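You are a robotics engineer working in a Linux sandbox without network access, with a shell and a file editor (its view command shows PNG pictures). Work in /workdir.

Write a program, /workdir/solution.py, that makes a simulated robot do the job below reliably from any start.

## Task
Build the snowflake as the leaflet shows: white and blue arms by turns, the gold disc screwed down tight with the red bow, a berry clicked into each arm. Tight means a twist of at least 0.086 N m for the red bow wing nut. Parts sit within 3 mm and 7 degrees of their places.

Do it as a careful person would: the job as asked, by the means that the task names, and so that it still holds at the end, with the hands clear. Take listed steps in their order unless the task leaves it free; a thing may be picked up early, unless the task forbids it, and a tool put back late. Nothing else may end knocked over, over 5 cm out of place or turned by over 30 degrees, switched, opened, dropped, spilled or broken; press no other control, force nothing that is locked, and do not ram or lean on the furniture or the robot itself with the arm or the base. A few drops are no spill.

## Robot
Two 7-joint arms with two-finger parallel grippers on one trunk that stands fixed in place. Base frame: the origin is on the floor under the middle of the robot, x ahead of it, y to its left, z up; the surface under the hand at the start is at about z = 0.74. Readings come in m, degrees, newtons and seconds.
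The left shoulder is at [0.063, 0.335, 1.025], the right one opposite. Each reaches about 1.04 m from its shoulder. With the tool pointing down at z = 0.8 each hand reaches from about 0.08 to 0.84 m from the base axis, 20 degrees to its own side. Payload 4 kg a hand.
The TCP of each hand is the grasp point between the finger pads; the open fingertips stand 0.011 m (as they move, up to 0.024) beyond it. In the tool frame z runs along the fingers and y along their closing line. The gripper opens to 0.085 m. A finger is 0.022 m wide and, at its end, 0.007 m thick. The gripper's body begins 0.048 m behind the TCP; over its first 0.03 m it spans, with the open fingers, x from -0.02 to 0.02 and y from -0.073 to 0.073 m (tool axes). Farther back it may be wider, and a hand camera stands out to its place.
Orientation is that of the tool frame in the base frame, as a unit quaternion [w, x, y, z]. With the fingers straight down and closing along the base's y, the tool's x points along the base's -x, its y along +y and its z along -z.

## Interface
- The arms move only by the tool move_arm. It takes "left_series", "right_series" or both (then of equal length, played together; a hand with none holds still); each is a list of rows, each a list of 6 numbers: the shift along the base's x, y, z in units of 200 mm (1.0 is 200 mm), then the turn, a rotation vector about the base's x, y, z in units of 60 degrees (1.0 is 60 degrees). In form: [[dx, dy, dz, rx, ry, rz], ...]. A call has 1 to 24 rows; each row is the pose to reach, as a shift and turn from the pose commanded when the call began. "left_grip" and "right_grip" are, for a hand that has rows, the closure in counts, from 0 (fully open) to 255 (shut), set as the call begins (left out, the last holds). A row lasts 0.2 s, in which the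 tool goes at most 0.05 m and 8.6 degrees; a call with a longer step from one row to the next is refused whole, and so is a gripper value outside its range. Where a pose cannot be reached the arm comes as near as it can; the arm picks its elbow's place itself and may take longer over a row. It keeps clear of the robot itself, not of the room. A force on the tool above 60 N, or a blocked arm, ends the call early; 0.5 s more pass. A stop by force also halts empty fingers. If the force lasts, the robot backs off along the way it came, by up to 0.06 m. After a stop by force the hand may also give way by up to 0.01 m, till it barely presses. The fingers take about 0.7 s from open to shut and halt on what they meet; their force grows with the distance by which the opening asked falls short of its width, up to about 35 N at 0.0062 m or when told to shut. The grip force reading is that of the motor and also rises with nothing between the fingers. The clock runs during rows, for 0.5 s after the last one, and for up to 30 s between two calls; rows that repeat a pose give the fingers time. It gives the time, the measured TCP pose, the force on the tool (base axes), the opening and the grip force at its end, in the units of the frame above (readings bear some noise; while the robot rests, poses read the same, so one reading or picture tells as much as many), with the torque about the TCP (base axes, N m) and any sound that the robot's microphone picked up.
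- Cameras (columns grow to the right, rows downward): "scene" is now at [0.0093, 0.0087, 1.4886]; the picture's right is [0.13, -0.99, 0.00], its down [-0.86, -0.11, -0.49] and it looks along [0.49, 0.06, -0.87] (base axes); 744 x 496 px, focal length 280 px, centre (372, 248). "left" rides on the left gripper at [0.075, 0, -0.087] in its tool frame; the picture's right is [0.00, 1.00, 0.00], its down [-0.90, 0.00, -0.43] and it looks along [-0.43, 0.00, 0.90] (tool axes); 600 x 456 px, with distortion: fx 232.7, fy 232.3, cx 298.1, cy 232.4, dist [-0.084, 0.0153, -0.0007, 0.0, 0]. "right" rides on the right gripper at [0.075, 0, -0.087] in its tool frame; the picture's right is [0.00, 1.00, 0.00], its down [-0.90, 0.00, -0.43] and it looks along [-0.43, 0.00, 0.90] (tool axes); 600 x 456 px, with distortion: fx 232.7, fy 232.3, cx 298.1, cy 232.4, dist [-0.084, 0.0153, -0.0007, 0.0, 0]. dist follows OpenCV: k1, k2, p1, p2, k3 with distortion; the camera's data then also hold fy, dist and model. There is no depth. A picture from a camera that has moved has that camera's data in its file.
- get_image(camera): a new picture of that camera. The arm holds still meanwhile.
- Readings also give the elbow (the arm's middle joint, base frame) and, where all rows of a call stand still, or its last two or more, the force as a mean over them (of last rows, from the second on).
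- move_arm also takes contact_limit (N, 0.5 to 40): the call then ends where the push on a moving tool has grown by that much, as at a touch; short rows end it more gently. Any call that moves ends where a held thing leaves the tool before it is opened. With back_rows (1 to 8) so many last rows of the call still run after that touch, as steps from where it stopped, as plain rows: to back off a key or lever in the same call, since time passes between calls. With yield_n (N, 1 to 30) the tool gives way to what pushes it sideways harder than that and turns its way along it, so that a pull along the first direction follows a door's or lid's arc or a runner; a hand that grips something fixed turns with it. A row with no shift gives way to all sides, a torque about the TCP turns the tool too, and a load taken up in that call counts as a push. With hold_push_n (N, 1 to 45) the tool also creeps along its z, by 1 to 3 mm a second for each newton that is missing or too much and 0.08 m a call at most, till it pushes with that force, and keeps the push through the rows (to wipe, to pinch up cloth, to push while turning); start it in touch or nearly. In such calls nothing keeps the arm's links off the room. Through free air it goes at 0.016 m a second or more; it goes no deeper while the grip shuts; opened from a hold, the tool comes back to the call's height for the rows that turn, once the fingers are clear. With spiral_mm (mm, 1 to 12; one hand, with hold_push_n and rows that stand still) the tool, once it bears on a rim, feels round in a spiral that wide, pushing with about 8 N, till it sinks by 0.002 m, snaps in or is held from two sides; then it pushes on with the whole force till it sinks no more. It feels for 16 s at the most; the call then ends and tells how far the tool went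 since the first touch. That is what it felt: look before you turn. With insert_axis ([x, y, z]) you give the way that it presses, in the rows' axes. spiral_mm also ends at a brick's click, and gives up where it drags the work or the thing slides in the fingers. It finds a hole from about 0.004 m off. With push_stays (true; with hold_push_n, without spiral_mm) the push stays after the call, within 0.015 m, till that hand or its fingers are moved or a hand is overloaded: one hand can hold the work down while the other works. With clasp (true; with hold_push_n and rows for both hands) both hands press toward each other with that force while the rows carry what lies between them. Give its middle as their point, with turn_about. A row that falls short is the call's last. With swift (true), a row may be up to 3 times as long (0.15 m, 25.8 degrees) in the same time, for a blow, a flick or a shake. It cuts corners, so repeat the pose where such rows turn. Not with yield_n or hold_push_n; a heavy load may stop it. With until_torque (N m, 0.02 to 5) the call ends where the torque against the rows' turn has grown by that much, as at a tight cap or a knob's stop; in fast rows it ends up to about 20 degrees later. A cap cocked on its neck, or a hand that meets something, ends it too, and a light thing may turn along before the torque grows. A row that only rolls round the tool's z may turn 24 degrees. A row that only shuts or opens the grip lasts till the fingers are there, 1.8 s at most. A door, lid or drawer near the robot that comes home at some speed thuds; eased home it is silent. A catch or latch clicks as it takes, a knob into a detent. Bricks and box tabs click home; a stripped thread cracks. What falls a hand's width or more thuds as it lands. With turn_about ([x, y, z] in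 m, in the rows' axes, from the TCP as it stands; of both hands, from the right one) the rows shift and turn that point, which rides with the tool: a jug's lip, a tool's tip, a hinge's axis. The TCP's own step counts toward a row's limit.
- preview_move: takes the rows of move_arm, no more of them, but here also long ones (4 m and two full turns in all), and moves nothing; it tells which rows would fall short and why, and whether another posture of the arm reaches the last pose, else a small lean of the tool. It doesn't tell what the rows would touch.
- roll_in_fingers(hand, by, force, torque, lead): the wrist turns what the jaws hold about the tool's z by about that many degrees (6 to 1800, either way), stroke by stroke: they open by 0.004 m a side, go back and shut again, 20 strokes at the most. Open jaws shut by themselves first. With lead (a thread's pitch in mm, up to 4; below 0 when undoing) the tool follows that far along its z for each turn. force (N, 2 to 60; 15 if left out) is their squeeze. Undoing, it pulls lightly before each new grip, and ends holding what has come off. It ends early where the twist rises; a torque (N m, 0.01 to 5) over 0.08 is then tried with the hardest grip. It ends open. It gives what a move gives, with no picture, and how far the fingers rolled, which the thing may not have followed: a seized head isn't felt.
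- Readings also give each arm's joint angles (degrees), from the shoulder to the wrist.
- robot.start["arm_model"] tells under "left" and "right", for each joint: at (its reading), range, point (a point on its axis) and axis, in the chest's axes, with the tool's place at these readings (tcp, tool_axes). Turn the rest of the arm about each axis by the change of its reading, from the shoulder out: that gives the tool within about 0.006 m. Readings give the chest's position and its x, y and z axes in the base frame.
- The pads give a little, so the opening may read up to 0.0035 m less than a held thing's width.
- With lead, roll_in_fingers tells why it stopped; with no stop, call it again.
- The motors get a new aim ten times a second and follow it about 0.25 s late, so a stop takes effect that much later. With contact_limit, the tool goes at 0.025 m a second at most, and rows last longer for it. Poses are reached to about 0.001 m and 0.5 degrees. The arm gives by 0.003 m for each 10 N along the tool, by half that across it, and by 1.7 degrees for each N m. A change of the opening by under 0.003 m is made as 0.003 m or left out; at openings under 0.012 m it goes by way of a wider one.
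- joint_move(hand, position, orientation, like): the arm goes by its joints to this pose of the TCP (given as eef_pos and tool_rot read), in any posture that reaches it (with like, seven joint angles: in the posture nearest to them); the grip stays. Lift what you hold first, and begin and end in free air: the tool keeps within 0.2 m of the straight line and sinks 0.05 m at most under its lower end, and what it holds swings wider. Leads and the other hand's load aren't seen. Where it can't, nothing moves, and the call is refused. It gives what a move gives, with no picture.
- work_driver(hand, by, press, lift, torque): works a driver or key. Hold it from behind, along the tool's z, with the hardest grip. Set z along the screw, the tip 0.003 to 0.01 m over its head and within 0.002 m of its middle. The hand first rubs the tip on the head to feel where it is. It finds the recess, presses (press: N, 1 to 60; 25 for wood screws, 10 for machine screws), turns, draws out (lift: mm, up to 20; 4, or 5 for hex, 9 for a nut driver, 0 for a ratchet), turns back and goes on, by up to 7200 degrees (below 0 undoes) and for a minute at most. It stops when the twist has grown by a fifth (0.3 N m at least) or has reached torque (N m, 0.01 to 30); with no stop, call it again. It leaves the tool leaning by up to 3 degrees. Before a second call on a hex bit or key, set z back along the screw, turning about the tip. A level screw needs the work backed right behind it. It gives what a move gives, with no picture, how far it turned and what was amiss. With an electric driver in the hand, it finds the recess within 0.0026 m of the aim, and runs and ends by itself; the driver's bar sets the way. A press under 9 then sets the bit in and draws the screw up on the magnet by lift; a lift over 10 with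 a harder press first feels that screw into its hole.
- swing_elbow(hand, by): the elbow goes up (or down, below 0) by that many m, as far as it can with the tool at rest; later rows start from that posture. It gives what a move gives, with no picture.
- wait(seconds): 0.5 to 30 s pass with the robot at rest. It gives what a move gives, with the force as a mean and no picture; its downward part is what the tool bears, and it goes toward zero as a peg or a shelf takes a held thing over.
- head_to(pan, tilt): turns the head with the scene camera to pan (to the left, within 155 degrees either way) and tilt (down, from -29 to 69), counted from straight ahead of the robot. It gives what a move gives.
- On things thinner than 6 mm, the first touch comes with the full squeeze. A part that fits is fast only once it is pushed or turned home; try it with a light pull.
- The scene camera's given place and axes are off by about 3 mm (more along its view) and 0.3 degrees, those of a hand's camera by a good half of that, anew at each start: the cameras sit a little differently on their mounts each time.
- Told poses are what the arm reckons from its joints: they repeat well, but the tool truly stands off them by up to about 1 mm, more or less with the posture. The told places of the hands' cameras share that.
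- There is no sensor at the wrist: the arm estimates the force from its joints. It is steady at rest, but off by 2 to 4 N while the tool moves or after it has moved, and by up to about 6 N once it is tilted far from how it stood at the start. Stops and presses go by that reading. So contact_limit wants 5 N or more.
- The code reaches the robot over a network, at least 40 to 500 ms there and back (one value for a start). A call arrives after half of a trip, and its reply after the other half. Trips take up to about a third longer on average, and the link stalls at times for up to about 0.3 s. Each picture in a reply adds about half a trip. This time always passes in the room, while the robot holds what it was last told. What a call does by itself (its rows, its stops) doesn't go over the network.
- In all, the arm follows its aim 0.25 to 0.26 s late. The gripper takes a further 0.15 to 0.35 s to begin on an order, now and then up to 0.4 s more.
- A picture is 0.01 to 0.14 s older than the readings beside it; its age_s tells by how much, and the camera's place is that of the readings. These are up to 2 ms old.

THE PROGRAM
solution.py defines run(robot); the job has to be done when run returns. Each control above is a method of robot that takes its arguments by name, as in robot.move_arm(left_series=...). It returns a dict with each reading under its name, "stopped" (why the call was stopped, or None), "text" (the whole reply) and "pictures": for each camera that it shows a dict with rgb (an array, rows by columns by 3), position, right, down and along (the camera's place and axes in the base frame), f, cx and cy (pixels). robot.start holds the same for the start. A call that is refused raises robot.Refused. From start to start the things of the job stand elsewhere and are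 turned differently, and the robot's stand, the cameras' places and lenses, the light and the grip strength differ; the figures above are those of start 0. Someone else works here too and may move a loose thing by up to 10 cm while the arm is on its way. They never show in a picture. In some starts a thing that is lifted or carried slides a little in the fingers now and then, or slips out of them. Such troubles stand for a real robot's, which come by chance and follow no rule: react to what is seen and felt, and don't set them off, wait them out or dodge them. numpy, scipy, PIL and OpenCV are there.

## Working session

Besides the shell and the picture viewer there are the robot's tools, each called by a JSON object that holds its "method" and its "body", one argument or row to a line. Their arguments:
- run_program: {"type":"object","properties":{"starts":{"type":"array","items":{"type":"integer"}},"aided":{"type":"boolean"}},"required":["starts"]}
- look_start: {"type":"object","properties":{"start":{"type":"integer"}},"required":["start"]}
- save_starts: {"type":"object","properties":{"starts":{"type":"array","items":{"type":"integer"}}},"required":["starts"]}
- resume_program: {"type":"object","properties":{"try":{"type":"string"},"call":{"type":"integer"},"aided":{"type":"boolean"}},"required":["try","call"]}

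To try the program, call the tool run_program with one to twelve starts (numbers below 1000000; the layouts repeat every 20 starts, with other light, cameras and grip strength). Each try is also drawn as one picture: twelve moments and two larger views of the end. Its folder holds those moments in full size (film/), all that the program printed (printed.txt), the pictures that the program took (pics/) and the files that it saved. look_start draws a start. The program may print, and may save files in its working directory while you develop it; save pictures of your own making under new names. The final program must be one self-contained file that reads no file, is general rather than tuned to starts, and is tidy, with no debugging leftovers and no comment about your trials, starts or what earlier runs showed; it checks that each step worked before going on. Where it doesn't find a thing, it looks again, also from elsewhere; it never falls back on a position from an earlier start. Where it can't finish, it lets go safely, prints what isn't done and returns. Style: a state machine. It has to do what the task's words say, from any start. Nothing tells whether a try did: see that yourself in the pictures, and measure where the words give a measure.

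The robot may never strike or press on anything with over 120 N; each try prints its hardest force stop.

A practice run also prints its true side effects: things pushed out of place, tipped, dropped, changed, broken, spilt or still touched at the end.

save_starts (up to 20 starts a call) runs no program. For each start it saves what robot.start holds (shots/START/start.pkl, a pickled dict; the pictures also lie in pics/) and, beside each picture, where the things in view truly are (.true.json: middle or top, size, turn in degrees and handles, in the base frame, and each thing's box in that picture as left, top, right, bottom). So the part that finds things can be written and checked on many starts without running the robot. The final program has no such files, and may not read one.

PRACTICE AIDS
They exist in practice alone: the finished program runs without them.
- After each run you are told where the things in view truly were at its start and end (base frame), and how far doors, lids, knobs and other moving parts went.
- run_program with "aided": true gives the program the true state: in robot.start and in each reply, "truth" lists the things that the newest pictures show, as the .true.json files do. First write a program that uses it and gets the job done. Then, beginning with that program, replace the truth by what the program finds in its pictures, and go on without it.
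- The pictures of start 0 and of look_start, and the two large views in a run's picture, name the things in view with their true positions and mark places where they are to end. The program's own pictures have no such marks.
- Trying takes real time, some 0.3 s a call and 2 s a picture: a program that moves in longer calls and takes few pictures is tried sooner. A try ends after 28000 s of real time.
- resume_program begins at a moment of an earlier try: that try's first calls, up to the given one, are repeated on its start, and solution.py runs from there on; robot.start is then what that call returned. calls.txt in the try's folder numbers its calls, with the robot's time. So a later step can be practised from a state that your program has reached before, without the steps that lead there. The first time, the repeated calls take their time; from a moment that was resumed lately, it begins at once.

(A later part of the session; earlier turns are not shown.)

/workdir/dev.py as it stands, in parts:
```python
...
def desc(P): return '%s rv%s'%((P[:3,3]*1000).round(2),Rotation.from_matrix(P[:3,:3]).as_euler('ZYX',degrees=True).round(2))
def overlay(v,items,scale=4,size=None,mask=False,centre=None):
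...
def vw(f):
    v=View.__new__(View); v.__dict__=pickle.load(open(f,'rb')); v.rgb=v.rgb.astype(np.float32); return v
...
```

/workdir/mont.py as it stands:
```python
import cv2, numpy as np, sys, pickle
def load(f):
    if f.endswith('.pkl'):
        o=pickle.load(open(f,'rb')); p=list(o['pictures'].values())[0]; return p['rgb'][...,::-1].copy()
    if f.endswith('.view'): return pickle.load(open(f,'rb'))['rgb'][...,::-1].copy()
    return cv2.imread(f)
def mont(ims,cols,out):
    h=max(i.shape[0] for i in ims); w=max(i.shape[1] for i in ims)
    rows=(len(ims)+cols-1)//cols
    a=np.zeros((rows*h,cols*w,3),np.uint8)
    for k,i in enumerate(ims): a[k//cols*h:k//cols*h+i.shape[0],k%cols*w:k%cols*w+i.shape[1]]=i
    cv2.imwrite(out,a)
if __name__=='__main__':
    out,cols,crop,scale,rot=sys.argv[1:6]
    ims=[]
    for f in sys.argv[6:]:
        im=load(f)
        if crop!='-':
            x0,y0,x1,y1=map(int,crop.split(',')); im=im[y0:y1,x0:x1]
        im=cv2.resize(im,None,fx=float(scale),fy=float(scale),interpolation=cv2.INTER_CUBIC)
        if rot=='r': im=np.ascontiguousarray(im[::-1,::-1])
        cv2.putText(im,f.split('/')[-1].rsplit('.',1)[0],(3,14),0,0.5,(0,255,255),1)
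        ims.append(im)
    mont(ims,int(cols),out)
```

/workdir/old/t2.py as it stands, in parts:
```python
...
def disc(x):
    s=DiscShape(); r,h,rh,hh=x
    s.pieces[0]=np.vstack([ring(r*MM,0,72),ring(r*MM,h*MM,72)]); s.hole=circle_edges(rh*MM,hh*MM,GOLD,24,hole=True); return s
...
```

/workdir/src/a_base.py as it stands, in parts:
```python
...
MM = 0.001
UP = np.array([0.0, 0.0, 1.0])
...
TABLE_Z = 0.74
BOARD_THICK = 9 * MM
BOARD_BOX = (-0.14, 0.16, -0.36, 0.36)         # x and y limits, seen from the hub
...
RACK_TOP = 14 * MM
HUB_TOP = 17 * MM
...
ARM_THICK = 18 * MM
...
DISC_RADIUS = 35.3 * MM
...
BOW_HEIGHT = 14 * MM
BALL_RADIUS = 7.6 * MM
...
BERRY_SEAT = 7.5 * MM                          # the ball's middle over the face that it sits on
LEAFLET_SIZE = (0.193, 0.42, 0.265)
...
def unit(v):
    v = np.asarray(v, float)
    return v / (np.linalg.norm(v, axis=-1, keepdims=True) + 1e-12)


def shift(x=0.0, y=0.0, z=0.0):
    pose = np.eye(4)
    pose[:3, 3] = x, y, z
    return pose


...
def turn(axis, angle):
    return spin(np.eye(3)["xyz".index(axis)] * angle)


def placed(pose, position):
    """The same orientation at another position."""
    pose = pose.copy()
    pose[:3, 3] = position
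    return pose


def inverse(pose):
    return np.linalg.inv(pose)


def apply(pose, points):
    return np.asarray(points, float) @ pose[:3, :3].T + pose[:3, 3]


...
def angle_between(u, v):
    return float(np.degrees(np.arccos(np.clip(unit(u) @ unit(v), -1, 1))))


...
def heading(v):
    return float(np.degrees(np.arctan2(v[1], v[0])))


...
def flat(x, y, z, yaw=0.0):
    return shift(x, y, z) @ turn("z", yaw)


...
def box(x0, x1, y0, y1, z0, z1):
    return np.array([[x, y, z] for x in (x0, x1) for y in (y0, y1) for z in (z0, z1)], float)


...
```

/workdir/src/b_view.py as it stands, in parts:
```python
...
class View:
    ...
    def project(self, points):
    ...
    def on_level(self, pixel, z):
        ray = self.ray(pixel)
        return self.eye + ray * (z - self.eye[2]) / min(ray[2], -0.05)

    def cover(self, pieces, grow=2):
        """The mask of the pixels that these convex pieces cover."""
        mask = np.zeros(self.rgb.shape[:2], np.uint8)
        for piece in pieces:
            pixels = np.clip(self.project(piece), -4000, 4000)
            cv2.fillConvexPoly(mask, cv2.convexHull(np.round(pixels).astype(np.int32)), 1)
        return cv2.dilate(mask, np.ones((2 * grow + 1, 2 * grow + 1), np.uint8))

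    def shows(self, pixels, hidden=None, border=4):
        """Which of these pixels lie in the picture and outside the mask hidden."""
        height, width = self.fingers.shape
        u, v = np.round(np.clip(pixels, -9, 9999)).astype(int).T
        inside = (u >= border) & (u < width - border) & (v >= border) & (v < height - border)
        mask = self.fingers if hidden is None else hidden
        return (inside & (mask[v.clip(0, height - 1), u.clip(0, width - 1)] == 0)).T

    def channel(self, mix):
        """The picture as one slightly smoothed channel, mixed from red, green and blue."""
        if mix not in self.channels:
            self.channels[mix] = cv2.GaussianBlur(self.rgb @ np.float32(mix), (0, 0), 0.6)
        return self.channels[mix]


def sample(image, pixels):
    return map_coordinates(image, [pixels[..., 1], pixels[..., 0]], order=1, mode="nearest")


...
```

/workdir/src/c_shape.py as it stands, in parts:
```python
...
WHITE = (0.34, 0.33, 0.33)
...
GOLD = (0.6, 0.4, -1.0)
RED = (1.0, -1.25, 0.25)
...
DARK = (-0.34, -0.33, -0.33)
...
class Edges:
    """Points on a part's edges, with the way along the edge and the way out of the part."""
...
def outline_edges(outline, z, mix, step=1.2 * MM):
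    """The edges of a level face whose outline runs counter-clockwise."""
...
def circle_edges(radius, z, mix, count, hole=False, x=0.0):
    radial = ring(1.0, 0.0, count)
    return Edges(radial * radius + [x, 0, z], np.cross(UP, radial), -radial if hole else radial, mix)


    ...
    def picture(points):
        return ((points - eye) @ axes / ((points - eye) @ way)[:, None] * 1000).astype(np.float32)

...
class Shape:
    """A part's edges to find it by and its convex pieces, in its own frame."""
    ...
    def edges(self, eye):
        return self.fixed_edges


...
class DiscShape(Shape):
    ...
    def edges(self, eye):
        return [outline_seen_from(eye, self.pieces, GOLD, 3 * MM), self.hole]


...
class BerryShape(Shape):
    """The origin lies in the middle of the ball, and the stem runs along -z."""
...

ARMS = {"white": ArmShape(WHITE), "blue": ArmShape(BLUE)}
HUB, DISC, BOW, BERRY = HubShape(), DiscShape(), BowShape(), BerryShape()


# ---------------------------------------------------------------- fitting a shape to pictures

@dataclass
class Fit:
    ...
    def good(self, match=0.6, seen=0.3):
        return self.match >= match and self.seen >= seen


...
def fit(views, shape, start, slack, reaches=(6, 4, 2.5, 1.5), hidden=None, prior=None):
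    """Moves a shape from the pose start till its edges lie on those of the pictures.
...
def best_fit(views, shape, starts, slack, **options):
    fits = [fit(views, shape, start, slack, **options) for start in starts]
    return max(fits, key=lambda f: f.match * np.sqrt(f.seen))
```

{"method": "run_program", "body": {
  "starts": [0,1,2,7,8,9,10,11]
}}

```text
start 0: the program ran to its end; ended at 63 s after 29 calls; force stops 0; side effects: none; picture: runs/020_start0/film.png
truly, at the start (base frame, m): white snowflake arm middle [0.359, 0.386, 0.749], turned 97.0 degrees; blue snowflake arm middle [0.36, 0.235, 0.758], turned -90.0 degrees; white snowflake arm middle [0.36, 0.165, 0.758], turned -90.0 degrees; blue snowflake arm middle [0.346, -0.116, 0.758], turned -147.0 degrees; white snowflake arm middle [0.359, -0.235, 0.758], turned -90.0 degrees; blue snowflake arm middle [0.318, -0.333, 0.758], turned -173.0 degrees; gold cover disc middle [0.48, -0.19, 0.756], turned -90.0 degrees; red berry peg middle [0.464, 0.376, 0.746], turned 86.0 degrees; red berry peg middle [0.502, 0.276, 0.757], turned 70.0 degrees; red berry peg middle [0.58, 0.321, 0.746], turned -148.0 degrees; red berry peg middle [0.476, -0.054, 0.757], turned -78.0 degrees; red berry peg middle [0.416, -0.079, 0.757], turned 156.0 degrees; red berry peg middle [0.478, 0.175, 0.765], turned -90.0 degrees; red bow wing nut middle [0.501, -0.264, 0.756], turned 73.0 degrees; snowflake hub middle [0.378, 0.0, 0.769], turned -90.0 degrees; snowflake work board middle [0.388, 0.0, 0.751], turned -90.0 degrees
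truly, at the end (base frame, m): white snowflake arm middle [0.359, 0.386, 0.749], turned 97.0 degrees; blue snowflake arm middle [0.36, 0.235, 0.758], turned -90.0 degrees; white snowflake arm middle [0.36, 0.165, 0.758], turned -90.0 degrees; blue snowflake arm middle [0.346, -0.116, 0.758], turned -147.0 degrees; white snowflake arm middle [0.359, -0.235, 0.758], turned -90.0 degrees; blue snowflake arm middle [0.318, -0.333, 0.758], turned -173.0 degrees; gold cover disc middle [0.48, -0.19, 0.756], turned -90.0 degrees; red berry peg middle [0.464, 0.376, 0.746], turned 86.0 degrees; red berry peg middle [0.476, -0.054, 0.757], turned -78.0 degrees; red berry peg middle [0.416, -0.079, 0.757], turned 156.0 degrees; red bow wing nut middle [0.501, -0.264, 0.756], turned 73.0 degrees
0 63.1

start 1: the program ran to its end; ended at 62 s after 30 calls; force stops 0; side effects: none; picture: runs/020_start1/film.png
truly, at the start (base frame, m): white snowflake arm middle [0.606, 0.245, 0.758], turned 49.0 degrees; blue snowflake arm middle [0.559, 0.135, 0.758], turned -90.0 degrees; white snowflake arm middle [0.559, 0.065, 0.758], turned -90.0 degrees; blue snowflake arm middle [0.522, -0.236, 0.758], turned -26.0 degrees; white snowflake arm middle [0.56, -0.335, 0.758], turned -90.0 degrees; blue snowflake arm middle [0.627, -0.472, 0.756], turned -142.0 degrees; gold cover disc middle [0.68, -0.29, 0.756], turned -90.0 degrees; red berry peg middle [0.645, 0.153, 0.757], turned 110.0 degrees; red berry peg middle [0.705, 0.204, 0.757], turned -63.0 degrees; red berry peg middle [0.751, 0.2, 0.746], turned -92.0 degrees; red berry peg middle [0.779, 0.141, 0.746], turned -4.0 degrees; red berry peg middle [0.678, 0.105, 0.765], turned -90.0 degrees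; red berry peg middle [0.72, 0.113, 0.757], turned 162.0 degrees; red bow wing nut middle [0.646, -0.379, 0.756], turned 149.0 degrees; snowflake hub middle [0.578, -0.1, 0.769], turned -90.0 degrees; snowflake work board middle [0.588, -0.1, 0.751], turned -90.0 degrees
truly, at the end (base frame, m): white snowflake arm middle [0.606, 0.245, 0.758], turned 49.0 degrees; blue snowflake arm middle [0.559, 0.135, 0.758], turned -90.0 degrees; white snowflake arm middle [0.559, 0.065, 0.758], turned -90.0 degrees; blue snowflake arm middle [0.522, -0.236, 0.758], turned -26.0 degrees; white snowflake arm middle [0.56, -0.335, 0.758], turned -90.0 degrees; blue snowflake arm middle [0.627, -0.472, 0.756], turned -142.0 degrees; gold cover disc middle [0.68, -0.29, 0.756], turned -90.0 degrees; red berry peg middle [0.645, 0.153, 0.757], turned 110.0 degrees; red bow wing nut middle [0.646, -0.379, 0.756], turned 149.0 degrees
1 62.1

start 2: the program ran to its end; ended at 57 s after 28 calls; force stops 0; side effects: none; picture: runs/020_start2/film.png
truly, at the start (base frame, m): white snowflake arm middle [0.502, 0.436, 0.754], turned 161.0 degrees; blue snowflake arm middle [0.509, 0.285, 0.758], turned -90.0 degrees; white snowflake arm middle [0.509, 0.215, 0.758], turned -90.0 degrees; blue snowflake arm middle [0.448, -0.117, 0.758], turned 84.0 degrees; white snowflake arm middle [0.51, -0.185, 0.758], turned -90.0 degrees; blue snowflake arm middle [0.563, -0.315, 0.757], turned -24.0 degrees; gold cover disc middle [0.63, -0.14, 0.756], turned -90.0 degrees; red berry peg middle [0.638, 0.451, 0.746], turned -133.0 degrees; red berry peg middle [0.717, 0.339, 0.746], turned -147.0 degrees; red berry peg middle [0.693, 0.298, 0.751], turned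 -10.0 degrees; red berry peg middle [0.58, 0.265, 0.757], turned -96.0 degrees; red berry peg middle [0.628, 0.255, 0.765], turned -90.0 degrees; red berry peg middle [0.737, 0.302, 0.746], turned -6.0 degrees; red bow wing nut middle [0.477, -0.324, 0.752], turned -68.0 degrees; snowflake hub middle [0.528, 0.05, 0.769], turned -90.0 degrees; snowflake work board middle [0.538, 0.05, 0.751], turned -90.0 degrees
truly, at the end (base frame, m): white snowflake arm middle [0.502, 0.436, 0.754], turned 161.0 degrees; blue snowflake arm middle [0.509, 0.285, 0.758], turned -90.0 degrees; white snowflake arm middle [0.509, 0.215, 0.758], turned -90.0 degrees; blue snowflake arm middle [0.448, -0.117, 0.758], turned 84.0 degrees; white snowflake arm middle [0.51, -0.185, 0.758], turned -90.0 degrees; blue snowflake arm middle [0.563, -0.315, 0.757], turned -24.0 degrees; gold cover disc middle [0.63, -0.14, 0.756], turned -90.0 degrees; red berry peg middle [0.638, 0.451, 0.746], turned -133.0 degrees; red berry peg middle [0.717, 0.339, 0.746], turned -147.0 degrees; red berry peg middle [0.693, 0.298, 0.751], turned -10.0 degrees; red berry peg middle [0.58, 0.265, 0.757], turned -96.0 degrees; red berry peg middle [0.628, 0.255, 0.765], turned -90.0 degrees; red bow wing nut middle [0.477, -0.324, 0.752], turned -68.0 degrees
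2 57.2

start 7: the program ran to its end; ended at 56 s after 29 calls; force stops 0; side effects: none; picture: runs/020_start7/film.png
truly, at the start (base frame, m): white snowflake arm middle [0.53, 0.338, 0.754], turned -170.0 degrees; blue snowflake arm middle [0.493, 0.197, 0.758], turned 115.0 degrees; white snowflake arm middle [0.459, 0.115, 0.758], turned -90.0 degrees; blue snowflake arm middle [0.475, -0.184, 0.758], turned 105.0 degrees; white snowflake arm middle [0.46, -0.285, 0.758], turned -90.0 degrees; blue snowflake arm middle [0.51, -0.388, 0.758], turned 8.0 degrees; gold cover disc middle [0.58, -0.24, 0.756], turned -90.0 degrees; red berry peg middle [0.389, 0.149, 0.757], turned 171.0 degrees; red berry peg middle [0.649, 0.252, 0.746], turned 152.0 degrees; red berry peg middle [0.619, 0.223, 0.757], turned 151.0 degrees; red berry peg middle [0.669, 0.182, 0.746], turned -60.0 degrees; red berry peg middle [0.62, 0.175, 0.757], turned -89.0 degrees; red berry peg middle [0.578, 0.125, 0.765], turned -90.0 degrees; red bow wing nut middle [0.395, -0.362, 0.756], turned -5.0 degrees; snowflake hub middle [0.478, -0.05, 0.769], turned -90.0 degrees; snowflake work board middle [0.488, -0.05, 0.751], turned -90.0 degrees
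truly, at the end (base frame, m): white snowflake arm middle [0.53, 0.338, 0.754], turned -170.0 degrees; blue snowflake arm middle [0.493, 0.197, 0.758], turned 115.0 degrees; white snowflake arm middle [0.459, 0.115, 0.758], turned -90.0 degrees; blue snowflake arm middle [0.475, -0.184, 0.758], turned 105.0 degrees; white snowflake arm middle [0.46, -0.285, 0.758], turned -90.0 degrees; blue snowflake arm middle [0.51, -0.388, 0.758], turned 8.0 degrees; gold cover disc middle [0.58, -0.24, 0.756], turned -90.0 degrees; red berry peg middle [0.389, 0.149, 0.757], turned 171.0 degrees; red berry peg middle [0.649, 0.252, 0.746], turned 152.0 degrees; red berry peg middle [0.619, 0.223, 0.757], turned 151.0 degrees; red berry peg middle [0.669, 0.182, 0.746], turned -60.0 degrees; red berry peg middle [0.62, 0.175, 0.757], turned -89.0 degrees; red bow wing nut middle [0.395, -0.362, 0.756], turned -5.0 degrees
7 55.8

start 8: the program ran to its end; ended at 53 s after 28 calls; force stops 0; side effects: none; picture: runs/020_start8/film.png
truly, at the start (base frame, m): white snowflake arm middle [0.555, 0.319, 0.757], turned -20.0 degrees; blue snowflake arm middle [0.509, 0.185, 0.758], turned -90.0 degrees; white snowflake arm middle [0.509, 0.115, 0.758], turned -90.0 degrees; blue snowflake arm middle [0.446, -0.168, 0.758], turned -127.0 degrees; white snowflake arm middle [0.482, -0.286, 0.758], turned 150.0 degrees; blue snowflake arm middle [0.444, -0.418, 0.756], turned -6.0 degrees; gold cover disc middle [0.63, -0.24, 0.756], turned -90.0 degrees; red berry peg middle [0.433, 0.275, 0.757], turned -3.0 degrees; red berry peg middle [0.668, 0.227, 0.757], turned -53.0 degrees; red berry peg middle [0.628, 0.215, 0.765], turned -90.0 degrees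; red berry peg middle [0.658, 0.161, 0.757], turned -161.0 degrees; red berry peg middle [0.628, 0.155, 0.765], turned -90.0 degrees; red berry peg middle [0.628, 0.125, 0.765], turned -90.0 degrees; red bow wing nut middle [0.618, -0.311, 0.756], turned -136.0 degrees; snowflake hub middle [0.528, -0.05, 0.769], turned -90.0 degrees; snowflake work board middle [0.538, -0.05, 0.751], turned -90.0 degrees
truly, at the end (base frame, m): white snowflake arm middle [0.555, 0.319, 0.757], turned -20.0 degrees; blue snowflake arm middle [0.509, 0.185, 0.758], turned -90.0 degrees; white snowflake arm middle [0.509, 0.115, 0.758], turned -90.0 degrees; blue snowflake arm middle [0.446, -0.168, 0.758], turned -127.0 degrees; white snowflake arm middle [0.482, -0.286, 0.758], turned 150.0 degrees; blue snowflake arm middle [0.444, -0.418, 0.756], turned -6.0 degrees; gold cover disc middle [0.63, -0.24, 0.756], turned -90.0 degrees; red berry peg middle [0.433, 0.275, 0.757], turned -3.0 degrees; red berry peg middle [0.668, 0.227, 0.757], turned -53.0 degrees; red berry peg middle [0.628, 0.215, 0.765], turned -90.0 degrees; red berry peg middle [0.658, 0.161, 0.757], turned -161.0 degrees; red berry peg middle [0.628, 0.155, 0.765], turned -90.0 degrees; red berry peg middle [0.628, 0.125, 0.765], turned -90.0 degrees; red bow wing nut middle [0.618, -0.311, 0.756], turned -136.0 degrees
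8 53.1

start 9: the program ran to its end; ended at 58 s after 28 calls; force stops 0; side effects: none; picture: runs/020_start9/film.png
truly, at the start (base frame, m): white snowflake arm middle [0.316, 0.39, 0.753], turned -169.0 degrees; blue snowflake arm middle [0.359, 0.235, 0.758], turned -90.0 degrees; white snowflake arm middle [0.359, 0.165, 0.758], turned -90.0 degrees; blue snowflake arm middle [0.341, -0.15, 0.758], turned 128.0 degrees; white snowflake arm middle [0.36, -0.235, 0.758], turned -90.0 degrees; blue snowflake arm middle [0.448, -0.36, 0.758], turned 68.0 degrees; gold cover disc middle [0.468, -0.191, 0.756], turned 119.0 degrees; red berry peg middle [0.262, 0.116, 0.757], turned 45.0 degrees; red berry peg middle [0.478, 0.295, 0.765], turned -90.0 degrees; red berry peg middle [0.478, 0.265, 0.765], turned -90.0 degrees; red berry peg middle [0.48, -0.054, 0.757], turned -100.0 degrees; red berry peg middle [0.518, 0.243, 0.757], turned 9.0 degrees; red berry peg middle [0.435, 0.241, 0.757], turned 64.0 degrees; red bow wing nut middle [0.278, -0.31, 0.756], turned -66.0 degrees; snowflake hub middle [0.378, 0.0, 0.769], turned -90.0 degrees; snowflake work board middle [0.388, 0.0, 0.751], turned -90.0 degrees
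truly, at the end (base frame, m): white snowflake arm middle [0.316, 0.39, 0.753], turned -169.0 degrees; blue snowflake arm middle [0.359, 0.235, 0.758], turned -90.0 degrees; white snowflake arm middle [0.359, 0.165, 0.758], turned -90.0 degrees; blue snowflake arm middle [0.341, -0.15, 0.758], turned 128.0 degrees; white snowflake arm middle [0.36, -0.235, 0.758], turned -90.0 degrees; blue snowflake arm middle [0.448, -0.36, 0.758], turned 68.0 degrees; gold cover disc middle [0.468, -0.191, 0.756], turned 119.0 degrees; red berry peg middle [0.262, 0.116, 0.757], turned 45.0 degrees; red berry peg middle [0.478, 0.295, 0.765], turned -90.0 degrees; red berry peg middle [0.478, 0.265, 0.765], turned -90.0 degrees; red berry peg middle [0.48, -0.054, 0.757], turned -100.0 degrees; red berry peg middle [0.518, 0.243, 0.757], turned 9.0 degrees; red berry peg middle [0.435, 0.241, 0.757], turned 64.0 degrees; red bow wing nut middle [0.278, -0.31, 0.756], turned -66.0 degrees
9 57.9

start 10: the program ran to its end; ended at 60 s after 29 calls; force stops 0; side effects: none; picture: runs/020_start10/film.png
truly, at the start (base frame, m): white snowflake arm middle [0.322, 0.278, 0.758], turned 4.0 degrees; blue snowflake arm middle [0.453, 0.184, 0.758], turned -81.0 degrees; white snowflake arm middle [0.41, 0.115, 0.758], turned -90.0 degrees; blue snowflake arm middle [0.372, -0.171, 0.758], turned 176.0 degrees; white snowflake arm middle [0.341, -0.288, 0.758], turned 83.0 degrees; blue snowflake arm middle [0.483, -0.33, 0.758], turned 98.0 degrees; gold cover disc middle [0.53, -0.24, 0.756], turned -90.0 degrees; red berry peg middle [0.562, 0.334, 0.746], turned -176.0 degrees; red berry peg middle [0.605, 0.247, 0.747], turned 69.0 degrees;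 red berry peg middle [0.565, 0.246, 0.757], turned -60.0 degrees; red berry peg middle [0.579, 0.184, 0.757], turned -94.0 degrees; red berry peg middle [0.513, -0.11, 0.757], turned 45.0 degrees; red berry peg middle [0.528, 0.125, 0.765], turned -90.0 degrees; red bow wing nut middle [0.54, -0.424, 0.752], turned -74.0 degrees; snowflake hub middle [0.428, -0.05, 0.769], turned -90.0 degrees; snowflake work board middle [0.438, -0.05, 0.751], turned -90.0 degrees
truly, at the end (base frame, m): white snowflake arm middle [0.322, 0.278, 0.758], turned 4.0 degrees; blue snowflake arm middle [0.453, 0.184, 0.758], turned -81.0 degrees; white snowflake arm middle [0.41, 0.115, 0.758], turned -90.0 degrees; blue snowflake arm middle [0.372, -0.171, 0.758], turned 176.0 degrees; white snowflake arm middle [0.341, -0.288, 0.758], turned 83.0 degrees; blue snowflake arm middle [0.483, -0.33, 0.758], turned 98.0 degrees; gold cover disc middle [0.53, -0.24, 0.756], turned -90.0 degrees; red berry peg middle [0.513, -0.11, 0.757], turned 45.0 degrees; red bow wing nut middle [0.54, -0.424, 0.752], turned -74.0 degrees
10 60.1

start 11: the program ran to its end; ended at 67 s after 31 calls; force stops 0; side effects: none; picture: runs/020_start11/film.png
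truly, at the start (base frame, m): white snowflake arm middle [0.455, 0.196, 0.758], turned 161.0 degrees; blue snowflake arm middle [0.509, 0.085, 0.758], turned -90.0 degrees; white snowflake arm middle [0.509, 0.015, 0.758], turned -90.0 degrees; blue snowflake arm middle [0.492, -0.263, 0.758], turned -35.0 degrees; white snowflake arm middle [0.51, -0.385, 0.758], turned -90.0 degrees; blue snowflake arm middle [0.609, -0.454, 0.758], turned -158.0 degrees; gold cover disc middle [0.63, -0.34, 0.756], turned -90.0 degrees; red berry peg middle [0.572, 0.15, 0.757], turned -13.0 degrees; red berry peg middle [0.664, 0.134, 0.757], turned 86.0 degrees; red berry peg middle [0.728, 0.119, 0.746], turned -38.0 degrees; red berry peg middle [0.615, -0.196, 0.757], turned 100.0 degrees; red berry peg middle [0.715, 0.095, 0.746], turned 12.0 degrees; red berry peg middle [0.663, 0.078, 0.757], turned -166.0 degrees; red bow wing nut middle [0.472, -0.527, 0.747], turned 177.0 degrees; snowflake hub middle [0.528, -0.15, 0.769], turned -90.0 degrees; snowflake work board middle [0.538, -0.15, 0.751], turned -90.0 degrees
truly, at the end (base frame, m): white snowflake arm middle [0.455, 0.196, 0.758], turned 161.0 degrees; blue snowflake arm middle [0.509, 0.085, 0.758], turned -90.0 degrees; white snowflake arm middle [0.509, 0.015, 0.758], turned -90.0 degrees; blue snowflake arm middle [0.492, -0.263, 0.758], turned -35.0 degrees; white snowflake arm middle [0.51, -0.385, 0.758], turned -90.0 degrees; blue snowflake arm middle [0.609, -0.454, 0.758], turned -158.0 degrees; gold cover disc middle [0.63, -0.34, 0.756], turned -90.0 degrees; red berry peg middle [0.572, 0.15, 0.757], turned -13.0 degrees; red berry peg middle [0.664, 0.134, 0.757], turned 86.0 degrees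; red berry peg middle [0.728, 0.119, 0.746], turned -38.0 degrees; red berry peg middle [0.615, -0.196, 0.757], turned 100.0 degrees; red bow wing nut middle [0.472, -0.527, 0.747], turned 177.0 degrees; snowflake hub middle [0.528, -0.15, 0.769], turned -90.0 degrees; snowflake work board middle [0.538, -0.15, 0.751], turned -90.0 degrees
11 66.7
```

```bash
cd /workdir && cat > src/d_find.py <<'EOF'
# ---------------------------------------------------------------- finding things

def contrast(view, edges, poses, pixels=1.2):
    """For each pose, how clearly the picture falls across these edges, from -1 to 1."""
    poses = np.asarray(poses)
    width = pixels * np.linalg.norm(poses[0, :3, 3] - view.eye) / view.focal[0]
    inner, outer = (sample(view.channel(edges.mix), view.project(
        (edges.points + side * width * edges.outward) @ poses[:, :3, :3].transpose(0, 2, 1)
        + poses[:, None, :3, 3])) for side in (-1, 1))
    return np.mean((inner - outer) / (abs(inner - outer) + 15), axis=1)


class TopView:
    """What a picture shows of one level, as if seen from straight above."""
    CELL = 2 * MM

    def __init__(self, view, level, limits, hidden):
        self.view = view
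        x, y = np.meshgrid(np.arange(*limits[:2], self.CELL), np.arange(*limits[2:], self.CELL), indexing="ij")
        points = np.stack([x, y, np.full_like(x, level)], -1)
        pixels = view.project(points)
        shown = view.shows(pixels, hidden) & (unit(points - view.eye)[..., 2] < -0.5)
        left, top, width, height = cv2.boundingRect(shown.astype(np.uint8))
        part = np.s_[top:top + max(height, 8), left:left + max(width, 8)]
        self.points, self.pixels, self.shown = points[part], pixels[part].astype(np.float32), shown[part]

    def spot(self, edges, yaws, least, spacing, most):
        """Where an outline shows best: up to most poses, at least spacing apart, the clearest first."""
        image = cv2.remap(self.view.channel(edges.mix), self.pixels, None, cv2.INTER_LINEAR)
        slope = np.stack(np.gradient(cv2.GaussianBlur(image, (0, 0), 0.8)))
        slope *= self.shown / (np.hypot(*slope) + 3)
        half = int(np.linalg.norm(edges.points[:, :2], axis=1).max() / self.CELL) + 2
        scores = []
        for yaw in yaws:
            cells = np.round(apply(turn("z", yaw), edges.points)[:, :2] / self.CELL).astype(int) + half
            stencil = np.zeros((2 * half + 1, 2 * half + 1, 2), np.float32)
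            np.add.at(stencil, tuple(cells.T), -apply(turn("z", yaw), edges.outward)[:, :2] / len(cells))
            scores.append(sum(cv2.filter2D(slope[k], -1, stencil[..., k], borderType=cv2.BORDER_CONSTANT)
                              for k in (0, 1)))
        score, yaw = np.max(scores, 0), np.array(yaws)[np.argmax(scores, 0)]
        found = []
        while score.max() > least and len(found) < most:
            cell = np.unravel_index(score.argmax(), score.shape)
            found.append(flat(*self.points[cell], yaw[cell]))
            cv2.circle(score, (int(cell[1]), int(cell[0])), int(spacing / self.CELL), 0, -1)
        return found


def find_board(view):
    """The poses of the board and the hub in a wide picture; None if they are not there."""
    level = TABLE_Z + BOARD_THICK
    top = TopView(view, level + HUB_TOP, (0.15, 0.9, -0.5, 0.5), None)
    for guess in top.spot(HUB.fixed_edges[0], range(-28, 32, 4), 0.25, 0.05, 4):
        hub = fit([view], HUB, guess, (8, 8, 0.1, 0.1, 0.1, 5), reaches=(2.5, 1.5))
        starts = [flat(*hub.pose[:2, 3], level, heading(hub.pose[:3, 0]) + yaw) for yaw in (-5, -2.5, 0, 2.5, 5)]
        board = best_fit([view], BOARD, starts, (5, 5, 0.1, 0.1, 0.1, 3))
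        if board.good(0.45, 0.4):
            return board.pose, placed(board.pose, hub.pose[:3, 3])
    return None


def find_leaflet(view, board):
    """The leaflet's pose behind the board; None if it is not there."""
    poses = [board @ flat(x, y, -BOARD_THICK, yaw) for x in np.arange(0.22, 0.45, 0.012)
             for y in np.arange(-0.25, 0.25, 0.012) for yaw in range(-30, 31, 3)]
    scores = contrast(view, LEAFLET.fixed_edges[0], poses, 2.5)
    leaflet = best_fit([view], LEAFLET, [poses[i] for i in np.argsort(-scores)[:8]], (15, 15, 0.1, 0.1, 0.1, 4))
    return leaflet.pose if leaflet.good(0.5, 0.5) else None


def colour_at(view, points):
    pixels = view.project(points)
    return np.array([np.median(sample(view.rgb[..., k], pixels)) for k in range(3)])


def lying(position, azimuth, dip=0.0):
    """The pose of a berry whose stem points to that azimuth and dips by that angle."""
    return flat(*position, azimuth + 180) @ turn("y", 90 - dip)


def tilt_of(pose):
    return angle_between(pose[:3, 2], UP)


@dataclass(eq=False)
class Thing:
    kind: str
    pose: np.ndarray
    distance: float = 0.0       # from the camera that measured it

    @property
    def position(self):
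        return self.pose[:3, 3]

    @property
    def pieces(self):
        return [apply(self.pose, piece) for piece in SHAPES[self.kind].pieces]


class Finder:
    """Finds the loose parts in one picture."""

    def __init__(self, view, bench, hidden):
        self.view, self.bench, self.hidden = view, bench, hidden
        x, y = bench.board[:2, 3]
        self.top = TopView(view, bench.board[2, 3] + 12 * MM, (x - 0.24, x + 0.42, y - 0.68, y + 0.68), hidden)

    def all(self):
        found = self.arms() + self.discs() + self.red_things()
        return [Thing(kind, pose, np.linalg.norm(pose[:3, 3] - self.view.eye)) for kind, pose in found]

    def resting(self, shape, guesses, height, radius, yaw_slack=8.0):
        """Fits a shape whose origin is height over what it lies on, trying the levels round about."""
        pixel = self.view.project(guesses[0][:3, 3])
        levels = self.bench.levels(guesses[0][:3, 3], radius)
        slack = (5, 5, 4, 10, 10, yaw_slack) if len(levels) > 1 else (5, 5, 0.4, 0.7, 0.7, yaw_slack)
        starts = [placed(guess, self.view.on_level(pixel, level + height)) for level in levels for guess in guesses]
        return best_fit([self.view], shape, starts, slack, hidden=[self.hidden], reaches=(6, 4, 3, 2, 1.5))

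    def arms(self):
        found = []
        for kind, shape in ARMS.items():
            for guess in self.top.spot(shape.fixed_edges[0], range(0, 360, 6), 0.36, 30 * MM, 8):
                red, _, blue = colour_at(self.view, apply(guess, np.outer([-30, -20, -10, 0, 20, 30], [MM, 0, 0])))
                if (blue - red > 0.2 * (blue + red)) == (kind == "blue"):
                    arm = self.resting(shape, [guess], ARM_THICK, 50 * MM)
                    if arm.good(0.55, 0.6):
                        found.append((kind, arm.pose))
        return found

    def discs(self):
        guesses = self.top.spot(circle_edges(DISC_RADIUS, 0, GOLD, 60), [0], 0.4, 50 * MM, 2)
        fits = [self.resting(DISC, [guess], 0.0, 45 * MM, 0.01) for guess in guesses]
        return [("disc", disc.pose) for disc in fits if disc.good(0.5, 0.5)][:1]

    def red_things(self):
        red = self.view.channel(RED)
        mask = (red > 22) & (red > 0.4 * self.view.channel(WHITE)) & (self.hidden == 0)
        count, labels = cv2.connectedComponents(mask.astype(np.uint8))
        found = []
        for label in range(1, count):
            pixels = np.argwhere(labels == label)[:, ::-1]
            middle = self.view.on_level(pixels.mean(0), self.top.points[0, 0, 2])
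            sight = middle - self.view.eye
            radius = BALL_RADIUS * self.view.focal[0] / (sight @ self.view.axes[:, 2])
            balls = len(pixels) / (np.pi * radius ** 2) * (unit(sight) @ self.view.axes[:, 2])
            if not 0.35 < balls < 7 or np.linalg.norm(self.top.points[self.top.shown] - middle, axis=1).min() > 0.005:
                continue
            if balls > 1.6:
                bow = self.bow(pixels, middle)
                if bow.good(0.55, 0.6):
                    found.append(("bow", bow.pose))
                    pixels = pixels[self.view.shows(pixels, self.view.cover(Thing("bow", bow.pose).pieces))]
            found += [("berry", berry.pose) for berry in map(self.berry, self.ball_centres(pixels, radius))
                      if berry.matches[0] > 0.5 and berry.seen > 0.5]
        return found

    def ball_centres(self, pixels, radius):
        """The middles of the round patches of that radius that make up a blob."""
        mask = np.zeros(self.hidden.shape, np.uint8)
        mask[pixels[:, 1], pixels[:, 0]] = 1
        depth = cv2.GaussianBlur(cv2.distanceTransform(mask, cv2.DIST_L2, 5), (0, 0), radius / 5)
        centres = []
        while depth.max() > 0.45 * radius:
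            centres.append(cv2.minMaxLoc(depth)[3])
            cv2.circle(depth, centres[-1], int(1.6 * radius), 0, -1)
        return centres

    def bow(self, pixels, middle):
        """The bow on its foot, on a side or on its head."""
        spread = np.cov(np.array([self.view.on_level(p, middle[2])[:2] for p in pixels[::len(pixels) // 60 + 1]]).T)
        yaw = heading(np.linalg.eigh(spread)[1][:, 1])
        fits = []
        for roll, handicap in ((0, 0.0), (90, 0.03), (-90, 0.03), (180, 0.06)):
            pose = flat(*middle, yaw) @ turn("x", roll) @ shift(z=-BOW_HEIGHT / 2)
            pose = placed(pose, pose[:3, 3] + unit(middle - self.view.eye) * 0)
            bow = self.resting(BOW, [pose], pose[2, 3] - middle[2] + BOW_HEIGHT / 2, 25 * MM)
            fits.append((bow.match - handicap, bow))
        return max(fits, key=lambda option: option[0])[1]

    def berry(self, pixel):
        """A berry that stands in the rack or lies on one of the levels round about."""
        view, fits = self.view, []
        standing = view.on_level(pixel, self.bench.board[2, 3] + RACK_TOP + BERRY_SEAT)
        if self.bench.over_rack(standing):
            berry = fit([view], BERRY, shift(*standing), (3, 3, 0.3, 0.01, 0.01, 0.01), (3, 2, 1.5), [self.hidden])
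            fits.append((berry.matches[0] + 0.6, berry))
        for level in self.bench.levels(standing, 20 * MM):
            ball = view.on_level(pixel, level + BALL_RADIUS)
            if level in self.bench.levels(ball, 3 * MM):
                poses = [lying(ball, azimuth, dip) for azimuth in range(0, 360, 10) for dip in (0, 17, -30)]
                scores = [contrast(view, BERRY.edges(apply(inverse(p), view.eye))[1], [p])[0] for p in poses]
                starts = [poses[i] for i in np.argsort(-np.nan_to_num(scores))[:4]]
                berry = best_fit([view], BERRY, starts, (3, 3, 0.4, 6, 6, 10), reaches=(3, 2, 1.5), hidden=[self.hidden])
                fits.append((berry.matches[0] + berry.matches[1], berry))
        return max(fits, key=lambda option: option[0])[1]


EOF
python3 - <<'EOF'
import re
s=open('/workdir/src/c_shape.py').read()
s=s.replace('''ARMS = {"white"''','''class BoardShape(Shape):
    """The origin lies on the top face under the hub."""

    def __init__(self):
        corners = box(*BOARD_BOX, 0, 0)[[0, 4, 6, 2], :2]
        self.fixed_edges = [outline_edges(corners, 0, DARK, 12 * MM)]


class LeafletShape(Shape):
    """A card that stands like a roof; the origin lies in the middle of its foot, x to its back."""

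    def __init__(self):
        depth, width, height = LEAFLET_SIZE
        slope = np.hypot(depth / 2, height)
        face = outline_edges(box(0, slope, -width / 2, width / 2, 0, 0)[[0, 4, 6, 2], :2], 0, WHITE, 20 * MM)
        lean = turn("y", -heading([depth / 2, height]))
        self.fixed_edges = [Edges(apply(shift(x=-depth / 2) @ lean, face.points), apply(lean, face.along),
                                  apply(lean, face.outward), WHITE)]
        self.pieces = [box(-depth / 2 * (1 - k / 12), depth / 2 * (1 - k / 12), -width / 2, width / 2,
                           height * k / 12, height * (k + 1) / 12) for k in range(12)]


ARMS = {"white"''')
s=s.replace('''BerryShape()

''','''BerryShape()
BOARD, LEAFLET = BoardShape(), LeafletShape()
SHAPES = {**ARMS, "disc": DISC, "bow": BOW, "berry": BERRY}

''',1) if 'BOARD, LEAFLET' not in s else s
open('/workdir/src/c_shape.py','w').write(s)
EOF
grep -n "BOARD, LEAFLET" -B3 -A3 src/c_shape.py
cat >> dev.py <<'EOF'
def run_dir(n): return [d for d in sorted(glob.glob(f'/workdir/runs/0[12][09]_start{n}')) if glob.glob(d+'/right_c2.view')][-1]
def truth(n):
    out=[]
    for f in glob.glob(f'/workdir/shots/{n%20}/pics/*.true.json'):
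        t=json.load(open(f))
        for x in t['things']:
            if not any(o['name']==x['name'] and np.allclose(o['centre'],x['centre']) for o in out): out.append(x)
    return out
EOF
cat > x/t6.py <<'EOF'
from dev import *
for n in range(12):
    v=vw(run_dir(n)+'/scene.view'); t=time.time()
    b,h=find_board(v); l=find_leaflet(v,b)
    tr=[x for x in truth(n) if 'hub' in x['name'] or 'leaf' in x['name']]
    print(n,desc(b),desc(h)[:24],l is not None and desc(l),[(x['centre'],x['yaw']) for x in tr],round(time.time()-t,1))
EOF
PYTHONPATH=. python3 x/t6.py
```

```text
199-
200-ARMS = {"white": ArmShape(WHITE), "blue": ArmShape(BLUE)}
201-HUB, DISC, BOW, BERRY = HubShape(), DiscShape(), BowShape(), BerryShape()
202:BOARD, LEAFLET = BoardShape(), LeafletShape()
203-SHAPES = {**ARMS, "disc": DISC, "bow": BOW, "berry": BERRY}
204-
205-Traceback (most recent call last):
  File "/workdir/x/t6.py", line 1, in <module>
    from dev import *
  File "/workdir/dev.py", line 2, in <module>
    exec(''.join(open(f).read() for f in sorted(glob.glob('/workdir/src/[a-y]_*.py'))))
    ~~~~^^^^^^^^^^^^^^^^^^^^^^^^^^^^^^^^^^^^^^^^^^^^^^^^^^^^^^^^^^^^^^^^^^^^^^^^^^^^^^^
  File "<string>", line 7, in <module>
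ModuleNotFoundError: No module named 'cv2'
```

```bash
cd /workdir && echo $PYTHONPATH; echo 'PYTHONPATH=/workdir:$PYTHONPATH OMP_NUM_THREADS=1 OPENBLAS_NUM_THREADS=1 exec python3 "$@"' > py && chmod +x py && ./py x/t6.py
```

```text
0 [377.94   1.55 749.01] rv[ 0.06 -0.06  0.01] [379.49   1.34 766.01] r [691.4    5.02 740.33] rv[-10.68  -0.06   0.02] [([0.378, 0.0, 0.769], -90.0)] 1.7
1 [ 582.08 -103.19  749.01] rv[ 0.2  -0.15  0.  ] [ 585.46 -103.05  766.01 [ 898.41 -120.77  740.82] rv[-5.3  -0.14  0.02] [([0.578, -0.1, 0.769], -90.0)] 1.4
2 [520.93  59.54 749.01] rv[ 0.02 -0.06  0.02] [524.61  57.41 766.01] r False [([0.528, 0.05, 0.769], -90.0)] 1.2
3 [372.3  -53.28 748.99] rv[ 0.06 -0.02 -0.02] [374.24 -52.17 766.01] r False [([0.378, -0.05, 0.769], -90.0)] 1.2
4 [378.73 -47.72 749.02] rv[ 0.33 -0.14  0.  ] [381.47 -50.11 766.01] r [671.78  -9.59 740.72] rv[-2.59 -0.13  0.01] [([0.663, -0.013, 0.873], -93.0), ([0.378, -0.05, 0.769], -90.0)] 1.2
5 [382.38  47.44 749.04] rv[-0.02 -0.13  0.  ] [384.25  47.74 766.01] r [686.22  45.72 740.74] rv[-6.77 -0.13  0.02] [([0.378, 0.05, 0.769], -90.0)] 1.6
6 [ 479.12 -148.33  749.02] rv[ 0.06 -0.06  0.02] [ 481.97 -149.    766.01 [ 772.88 -148.12  740.3 ] rv[-3.4  -0.05  0.03] [([0.478, -0.15, 0.769], -90.0)] 1.3
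7 [476.14 -49.51 749.  ] rv[-0.19 -0.12 -0.01] [479.33 -49.21 766.  ] r [ 777.23 -168.47  740.66] rv[ 4.36 -0.12 -0.02] [([0.478, -0.05, 0.769], -90.0)] 1.5
8 [521.49 -52.98 748.99] rv[ 0.   -0.07  0.02] [525.6  -52.97 766.  ] r [833.24  10.42 740.38] rv[ 3.88 -0.06  0.03] [([0.528, -0.05, 0.769], -90.0)] 1.6
9 [378.96   0.44 749.01] rv[-0.13 -0.09  0.  ] [380.97   0.48 766.01] r [668.56  31.37 740.49] rv[-0.4  -0.11 -0.  ] [([0.378, 0.0, 0.769], -90.0)] 1.5
10 [424.66 -49.56 749.02] rv[ 0.45 -0.05 -0.  ] [426.9  -49.16 766.01] r False [([0.428, -0.05, 0.769], -90.0)] 1.6
11 [ 523.47 -149.74  749.  ] rv[ 0.03 -0.01  0.01] [ 526.44 -147.77  766.   [ 829.47 -178.06  740.04] rv[-1.47 -0.01  0.02] [([0.528, -0.15, 0.769], -90.0)] 1.4
```

```bash
cd /workdir && cat > x/t6.py <<'EOF'
from dev import *
ims=[]
for n in (0,2,3,7,10,4):
    v=vw(run_dir(n)+'/scene.view'); t=time.time()
    board,h=find_board(v)
    poses = [board @ flat(x, y, -BOARD_THICK, yaw) for x in np.arange(0.22, 0.45, 0.012)
             for y in np.arange(-0.25, 0.25, 0.012) for yaw in range(-30, 31, 3)]
    scores = contrast(v, LEAFLET.fixed_edges[0], poses, 2.5)
    l = best_fit([v], LEAFLET, [poses[i] for i in np.argsort(-scores)[:8]], (15, 15, 0.1, 0.1, 0.1, 4))
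    print(n,desc(l.pose),l.match,scores.max())
    ims.append(overlay(v,[(LEAFLET,l.pose)],scale=2.5,size=220))
mont(ims,3,'v/m.png')
for n in range(20): print(n,[(x['centre'],x['yaw'],x['size']) for x in truth(n) if 'leaf' in x['name']],end='; ')
EOF
./py x/t6.py
```

```text
0 [691.4    5.02 740.33] rv[-10.68  -0.06   0.02] 0.5555555555555556 0.53773904
2 [808.2   28.16 740.3 ] rv[-0.02 -0.06  0.02] 0.4444444444444444 0.5794093
3 [693.93 -57.29 740.11] rv[-12.58  -0.02  -0.01] 0.4305555555555556 0.6014118
7 [ 777.23 -168.47  740.66] rv[ 4.36 -0.12 -0.02] 0.5416666666666666 0.50833744
10 [742.96 -78.19 740.29] rv[-1.45 -0.05 -0.  ] 0.4583333333333333 0.5172769
4 [671.78  -9.59 740.72] rv[-2.59 -0.13  0.01] 0.5972222222222222 0.48463023
0 []; 1 []; 2 []; 3 []; 4 [([0.663, -0.013, 0.873], -93.0, [0.42, 0.193, 0.265])]; 5 []; 6 []; 7 []; 8 []; 9 []; 10 []; 11 []; 12 []; 13 [([0.733, -0.063, 0.873], -99.0, [0.42, 0.193, 0.265])]; 14 []; 15 []; 16 [([0.685, -0.157, 0.873], -83.0, [0.42, 0.193, 0.265])]; 17 [([0.741, -0.038, 0.873], -85.0, [0.42, 0.193, 0.265])]; 18 []; 19 [([0.71, -0.093, 0.873], -92.0, [0.42, 0.193, 0.265])]; 
```

View /workdir/v/m.png

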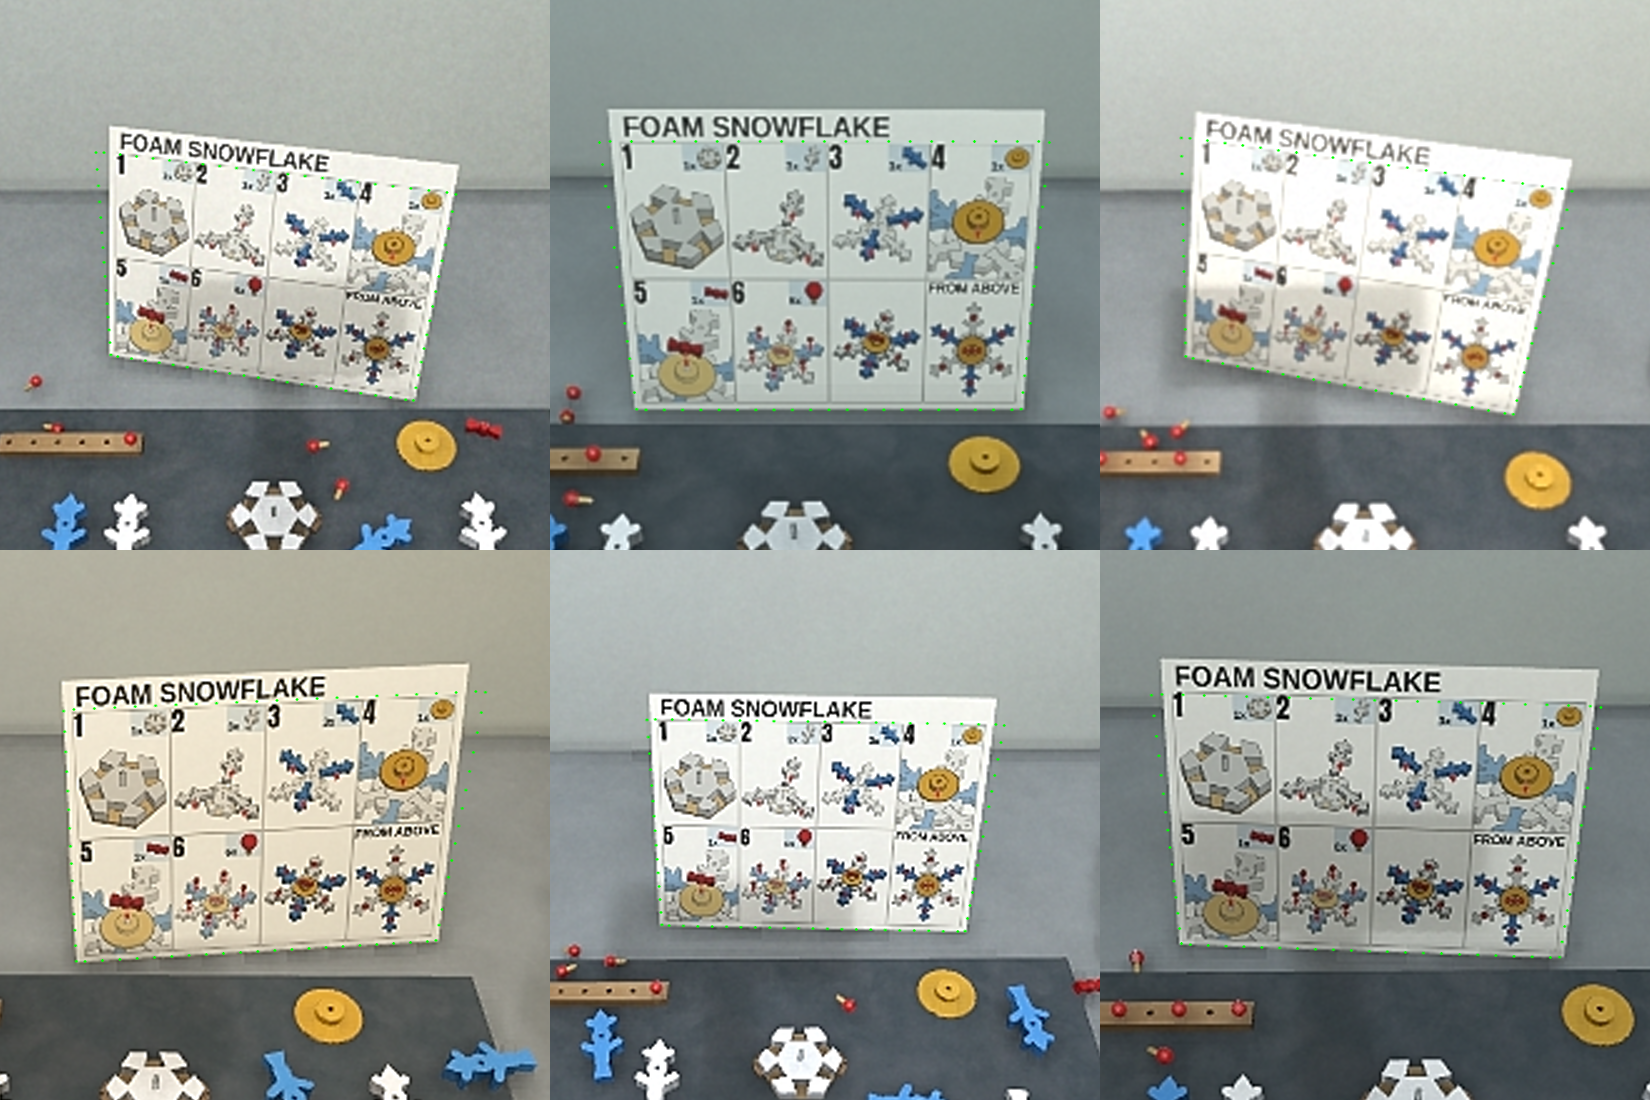

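```bash
cd /workdir && cat > x/t6.py <<'EOF'
from dev import *
def mk(run,z0=0.0,height=.265):
    s=Shape(); depth,width=.193,.42
    slope=np.hypot(run,height-z0)
    face = outline_edges(box(0, slope, -width / 2, width / 2, 0, 0)[[0, 4, 6, 2], :2], 0, WHITE, 20 * MM)
    lean = turn("y", -heading([run, height-z0]))
    s.fixed_edges = [Edges(apply(shift(x=-depth / 2,z=z0) @ lean, face.points), apply(lean, face.along),apply(lean, face.outward), WHITE)]
    return s
G={0:(.691,.005,-10.7),2:(.808,.028,0),3:(.694,-.057,-12.6),7:(.777,-.168,4.4),10:(.743,-.078,-1.5),4:(.672,-.01,-2.6)}
V={n:vw(run_dir(n)+'/scene.view') for n in G}
for z0 in (0,.005):
  for run in (.12,.13,.14,.15,.16,.17):
    s=mk(run,z0); fs={n:fit([V[n]],s,flat(g[0],g[1],.74,g[2]),(15,15,.1,.1,.1,4)) for n,g in G.items()}
    print(z0,run,np.round([f.match for f in fs.values()],2),desc(fs[4].pose))
EOF
./py x/t6.py
```

```text
0 0.12 [0.61 0.64 0.56 0.6  0.61 0.51] [671.94 -10.51 740.  ] rv[-2.57  0.   -0.  ]
0 0.13 [0.67 0.71 0.68 0.61 0.71 0.56] [672.03 -10.91 740.  ] rv[-2.63  0.    0.  ]
0 0.14 [0.58 0.61 0.69 0.67 0.65 0.5 ] [671.85 -13.86 740.  ] rv[-2.57  0.   -0.01]
0 0.15 [0.78 0.78 1.   0.92 0.84 0.78] [673.21  -7.79 740.01] rv[-2.57  0.03  0.  ]
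0 0.16 [0.7  0.68 0.53 0.53 0.7  0.49] [670.33  -6.33 739.99] rv[-2.02 -0.01 -0.01]
0 0.17 [0.49 0.5  0.49 0.49 0.49 0.57] [671.98  -4.67 740.  ] rv[-2.58 -0.   -0.  ]
0.005 0.12 [0.6  0.57 0.53 0.56 0.61 0.53] [668.14 -10.22 740.  ] rv[-2.57  0.   -0.  ]
0.005 0.13 [0.69 0.67 0.57 0.6  0.67 0.67] [668.26 -10.54 740.  ] rv[-2.56  0.01 -0.  ]
0.005 0.14 [0.69 0.71 0.67 0.62 0.71 0.67] [667.9  -11.73 740.  ] rv[-2.44 -0.01 -0.01]
0.005 0.15 [1.  0.9 1.  1.  1.  0.5] [668.38  -8.81 740.  ] rv[-2.61  0.    0.  ]
0.005 0.16 [0.64 0.68 0.68 0.58 0.69 0.78] [666.88 -14.54 739.99] rv[-2.67 -0.02  0.01]
0.005 0.17 [0.49 0.49 0.55 0.54 0.46 0.47] [668.34  -4.98 740.  ] rv[-2.6 -0.  -0. ]
```

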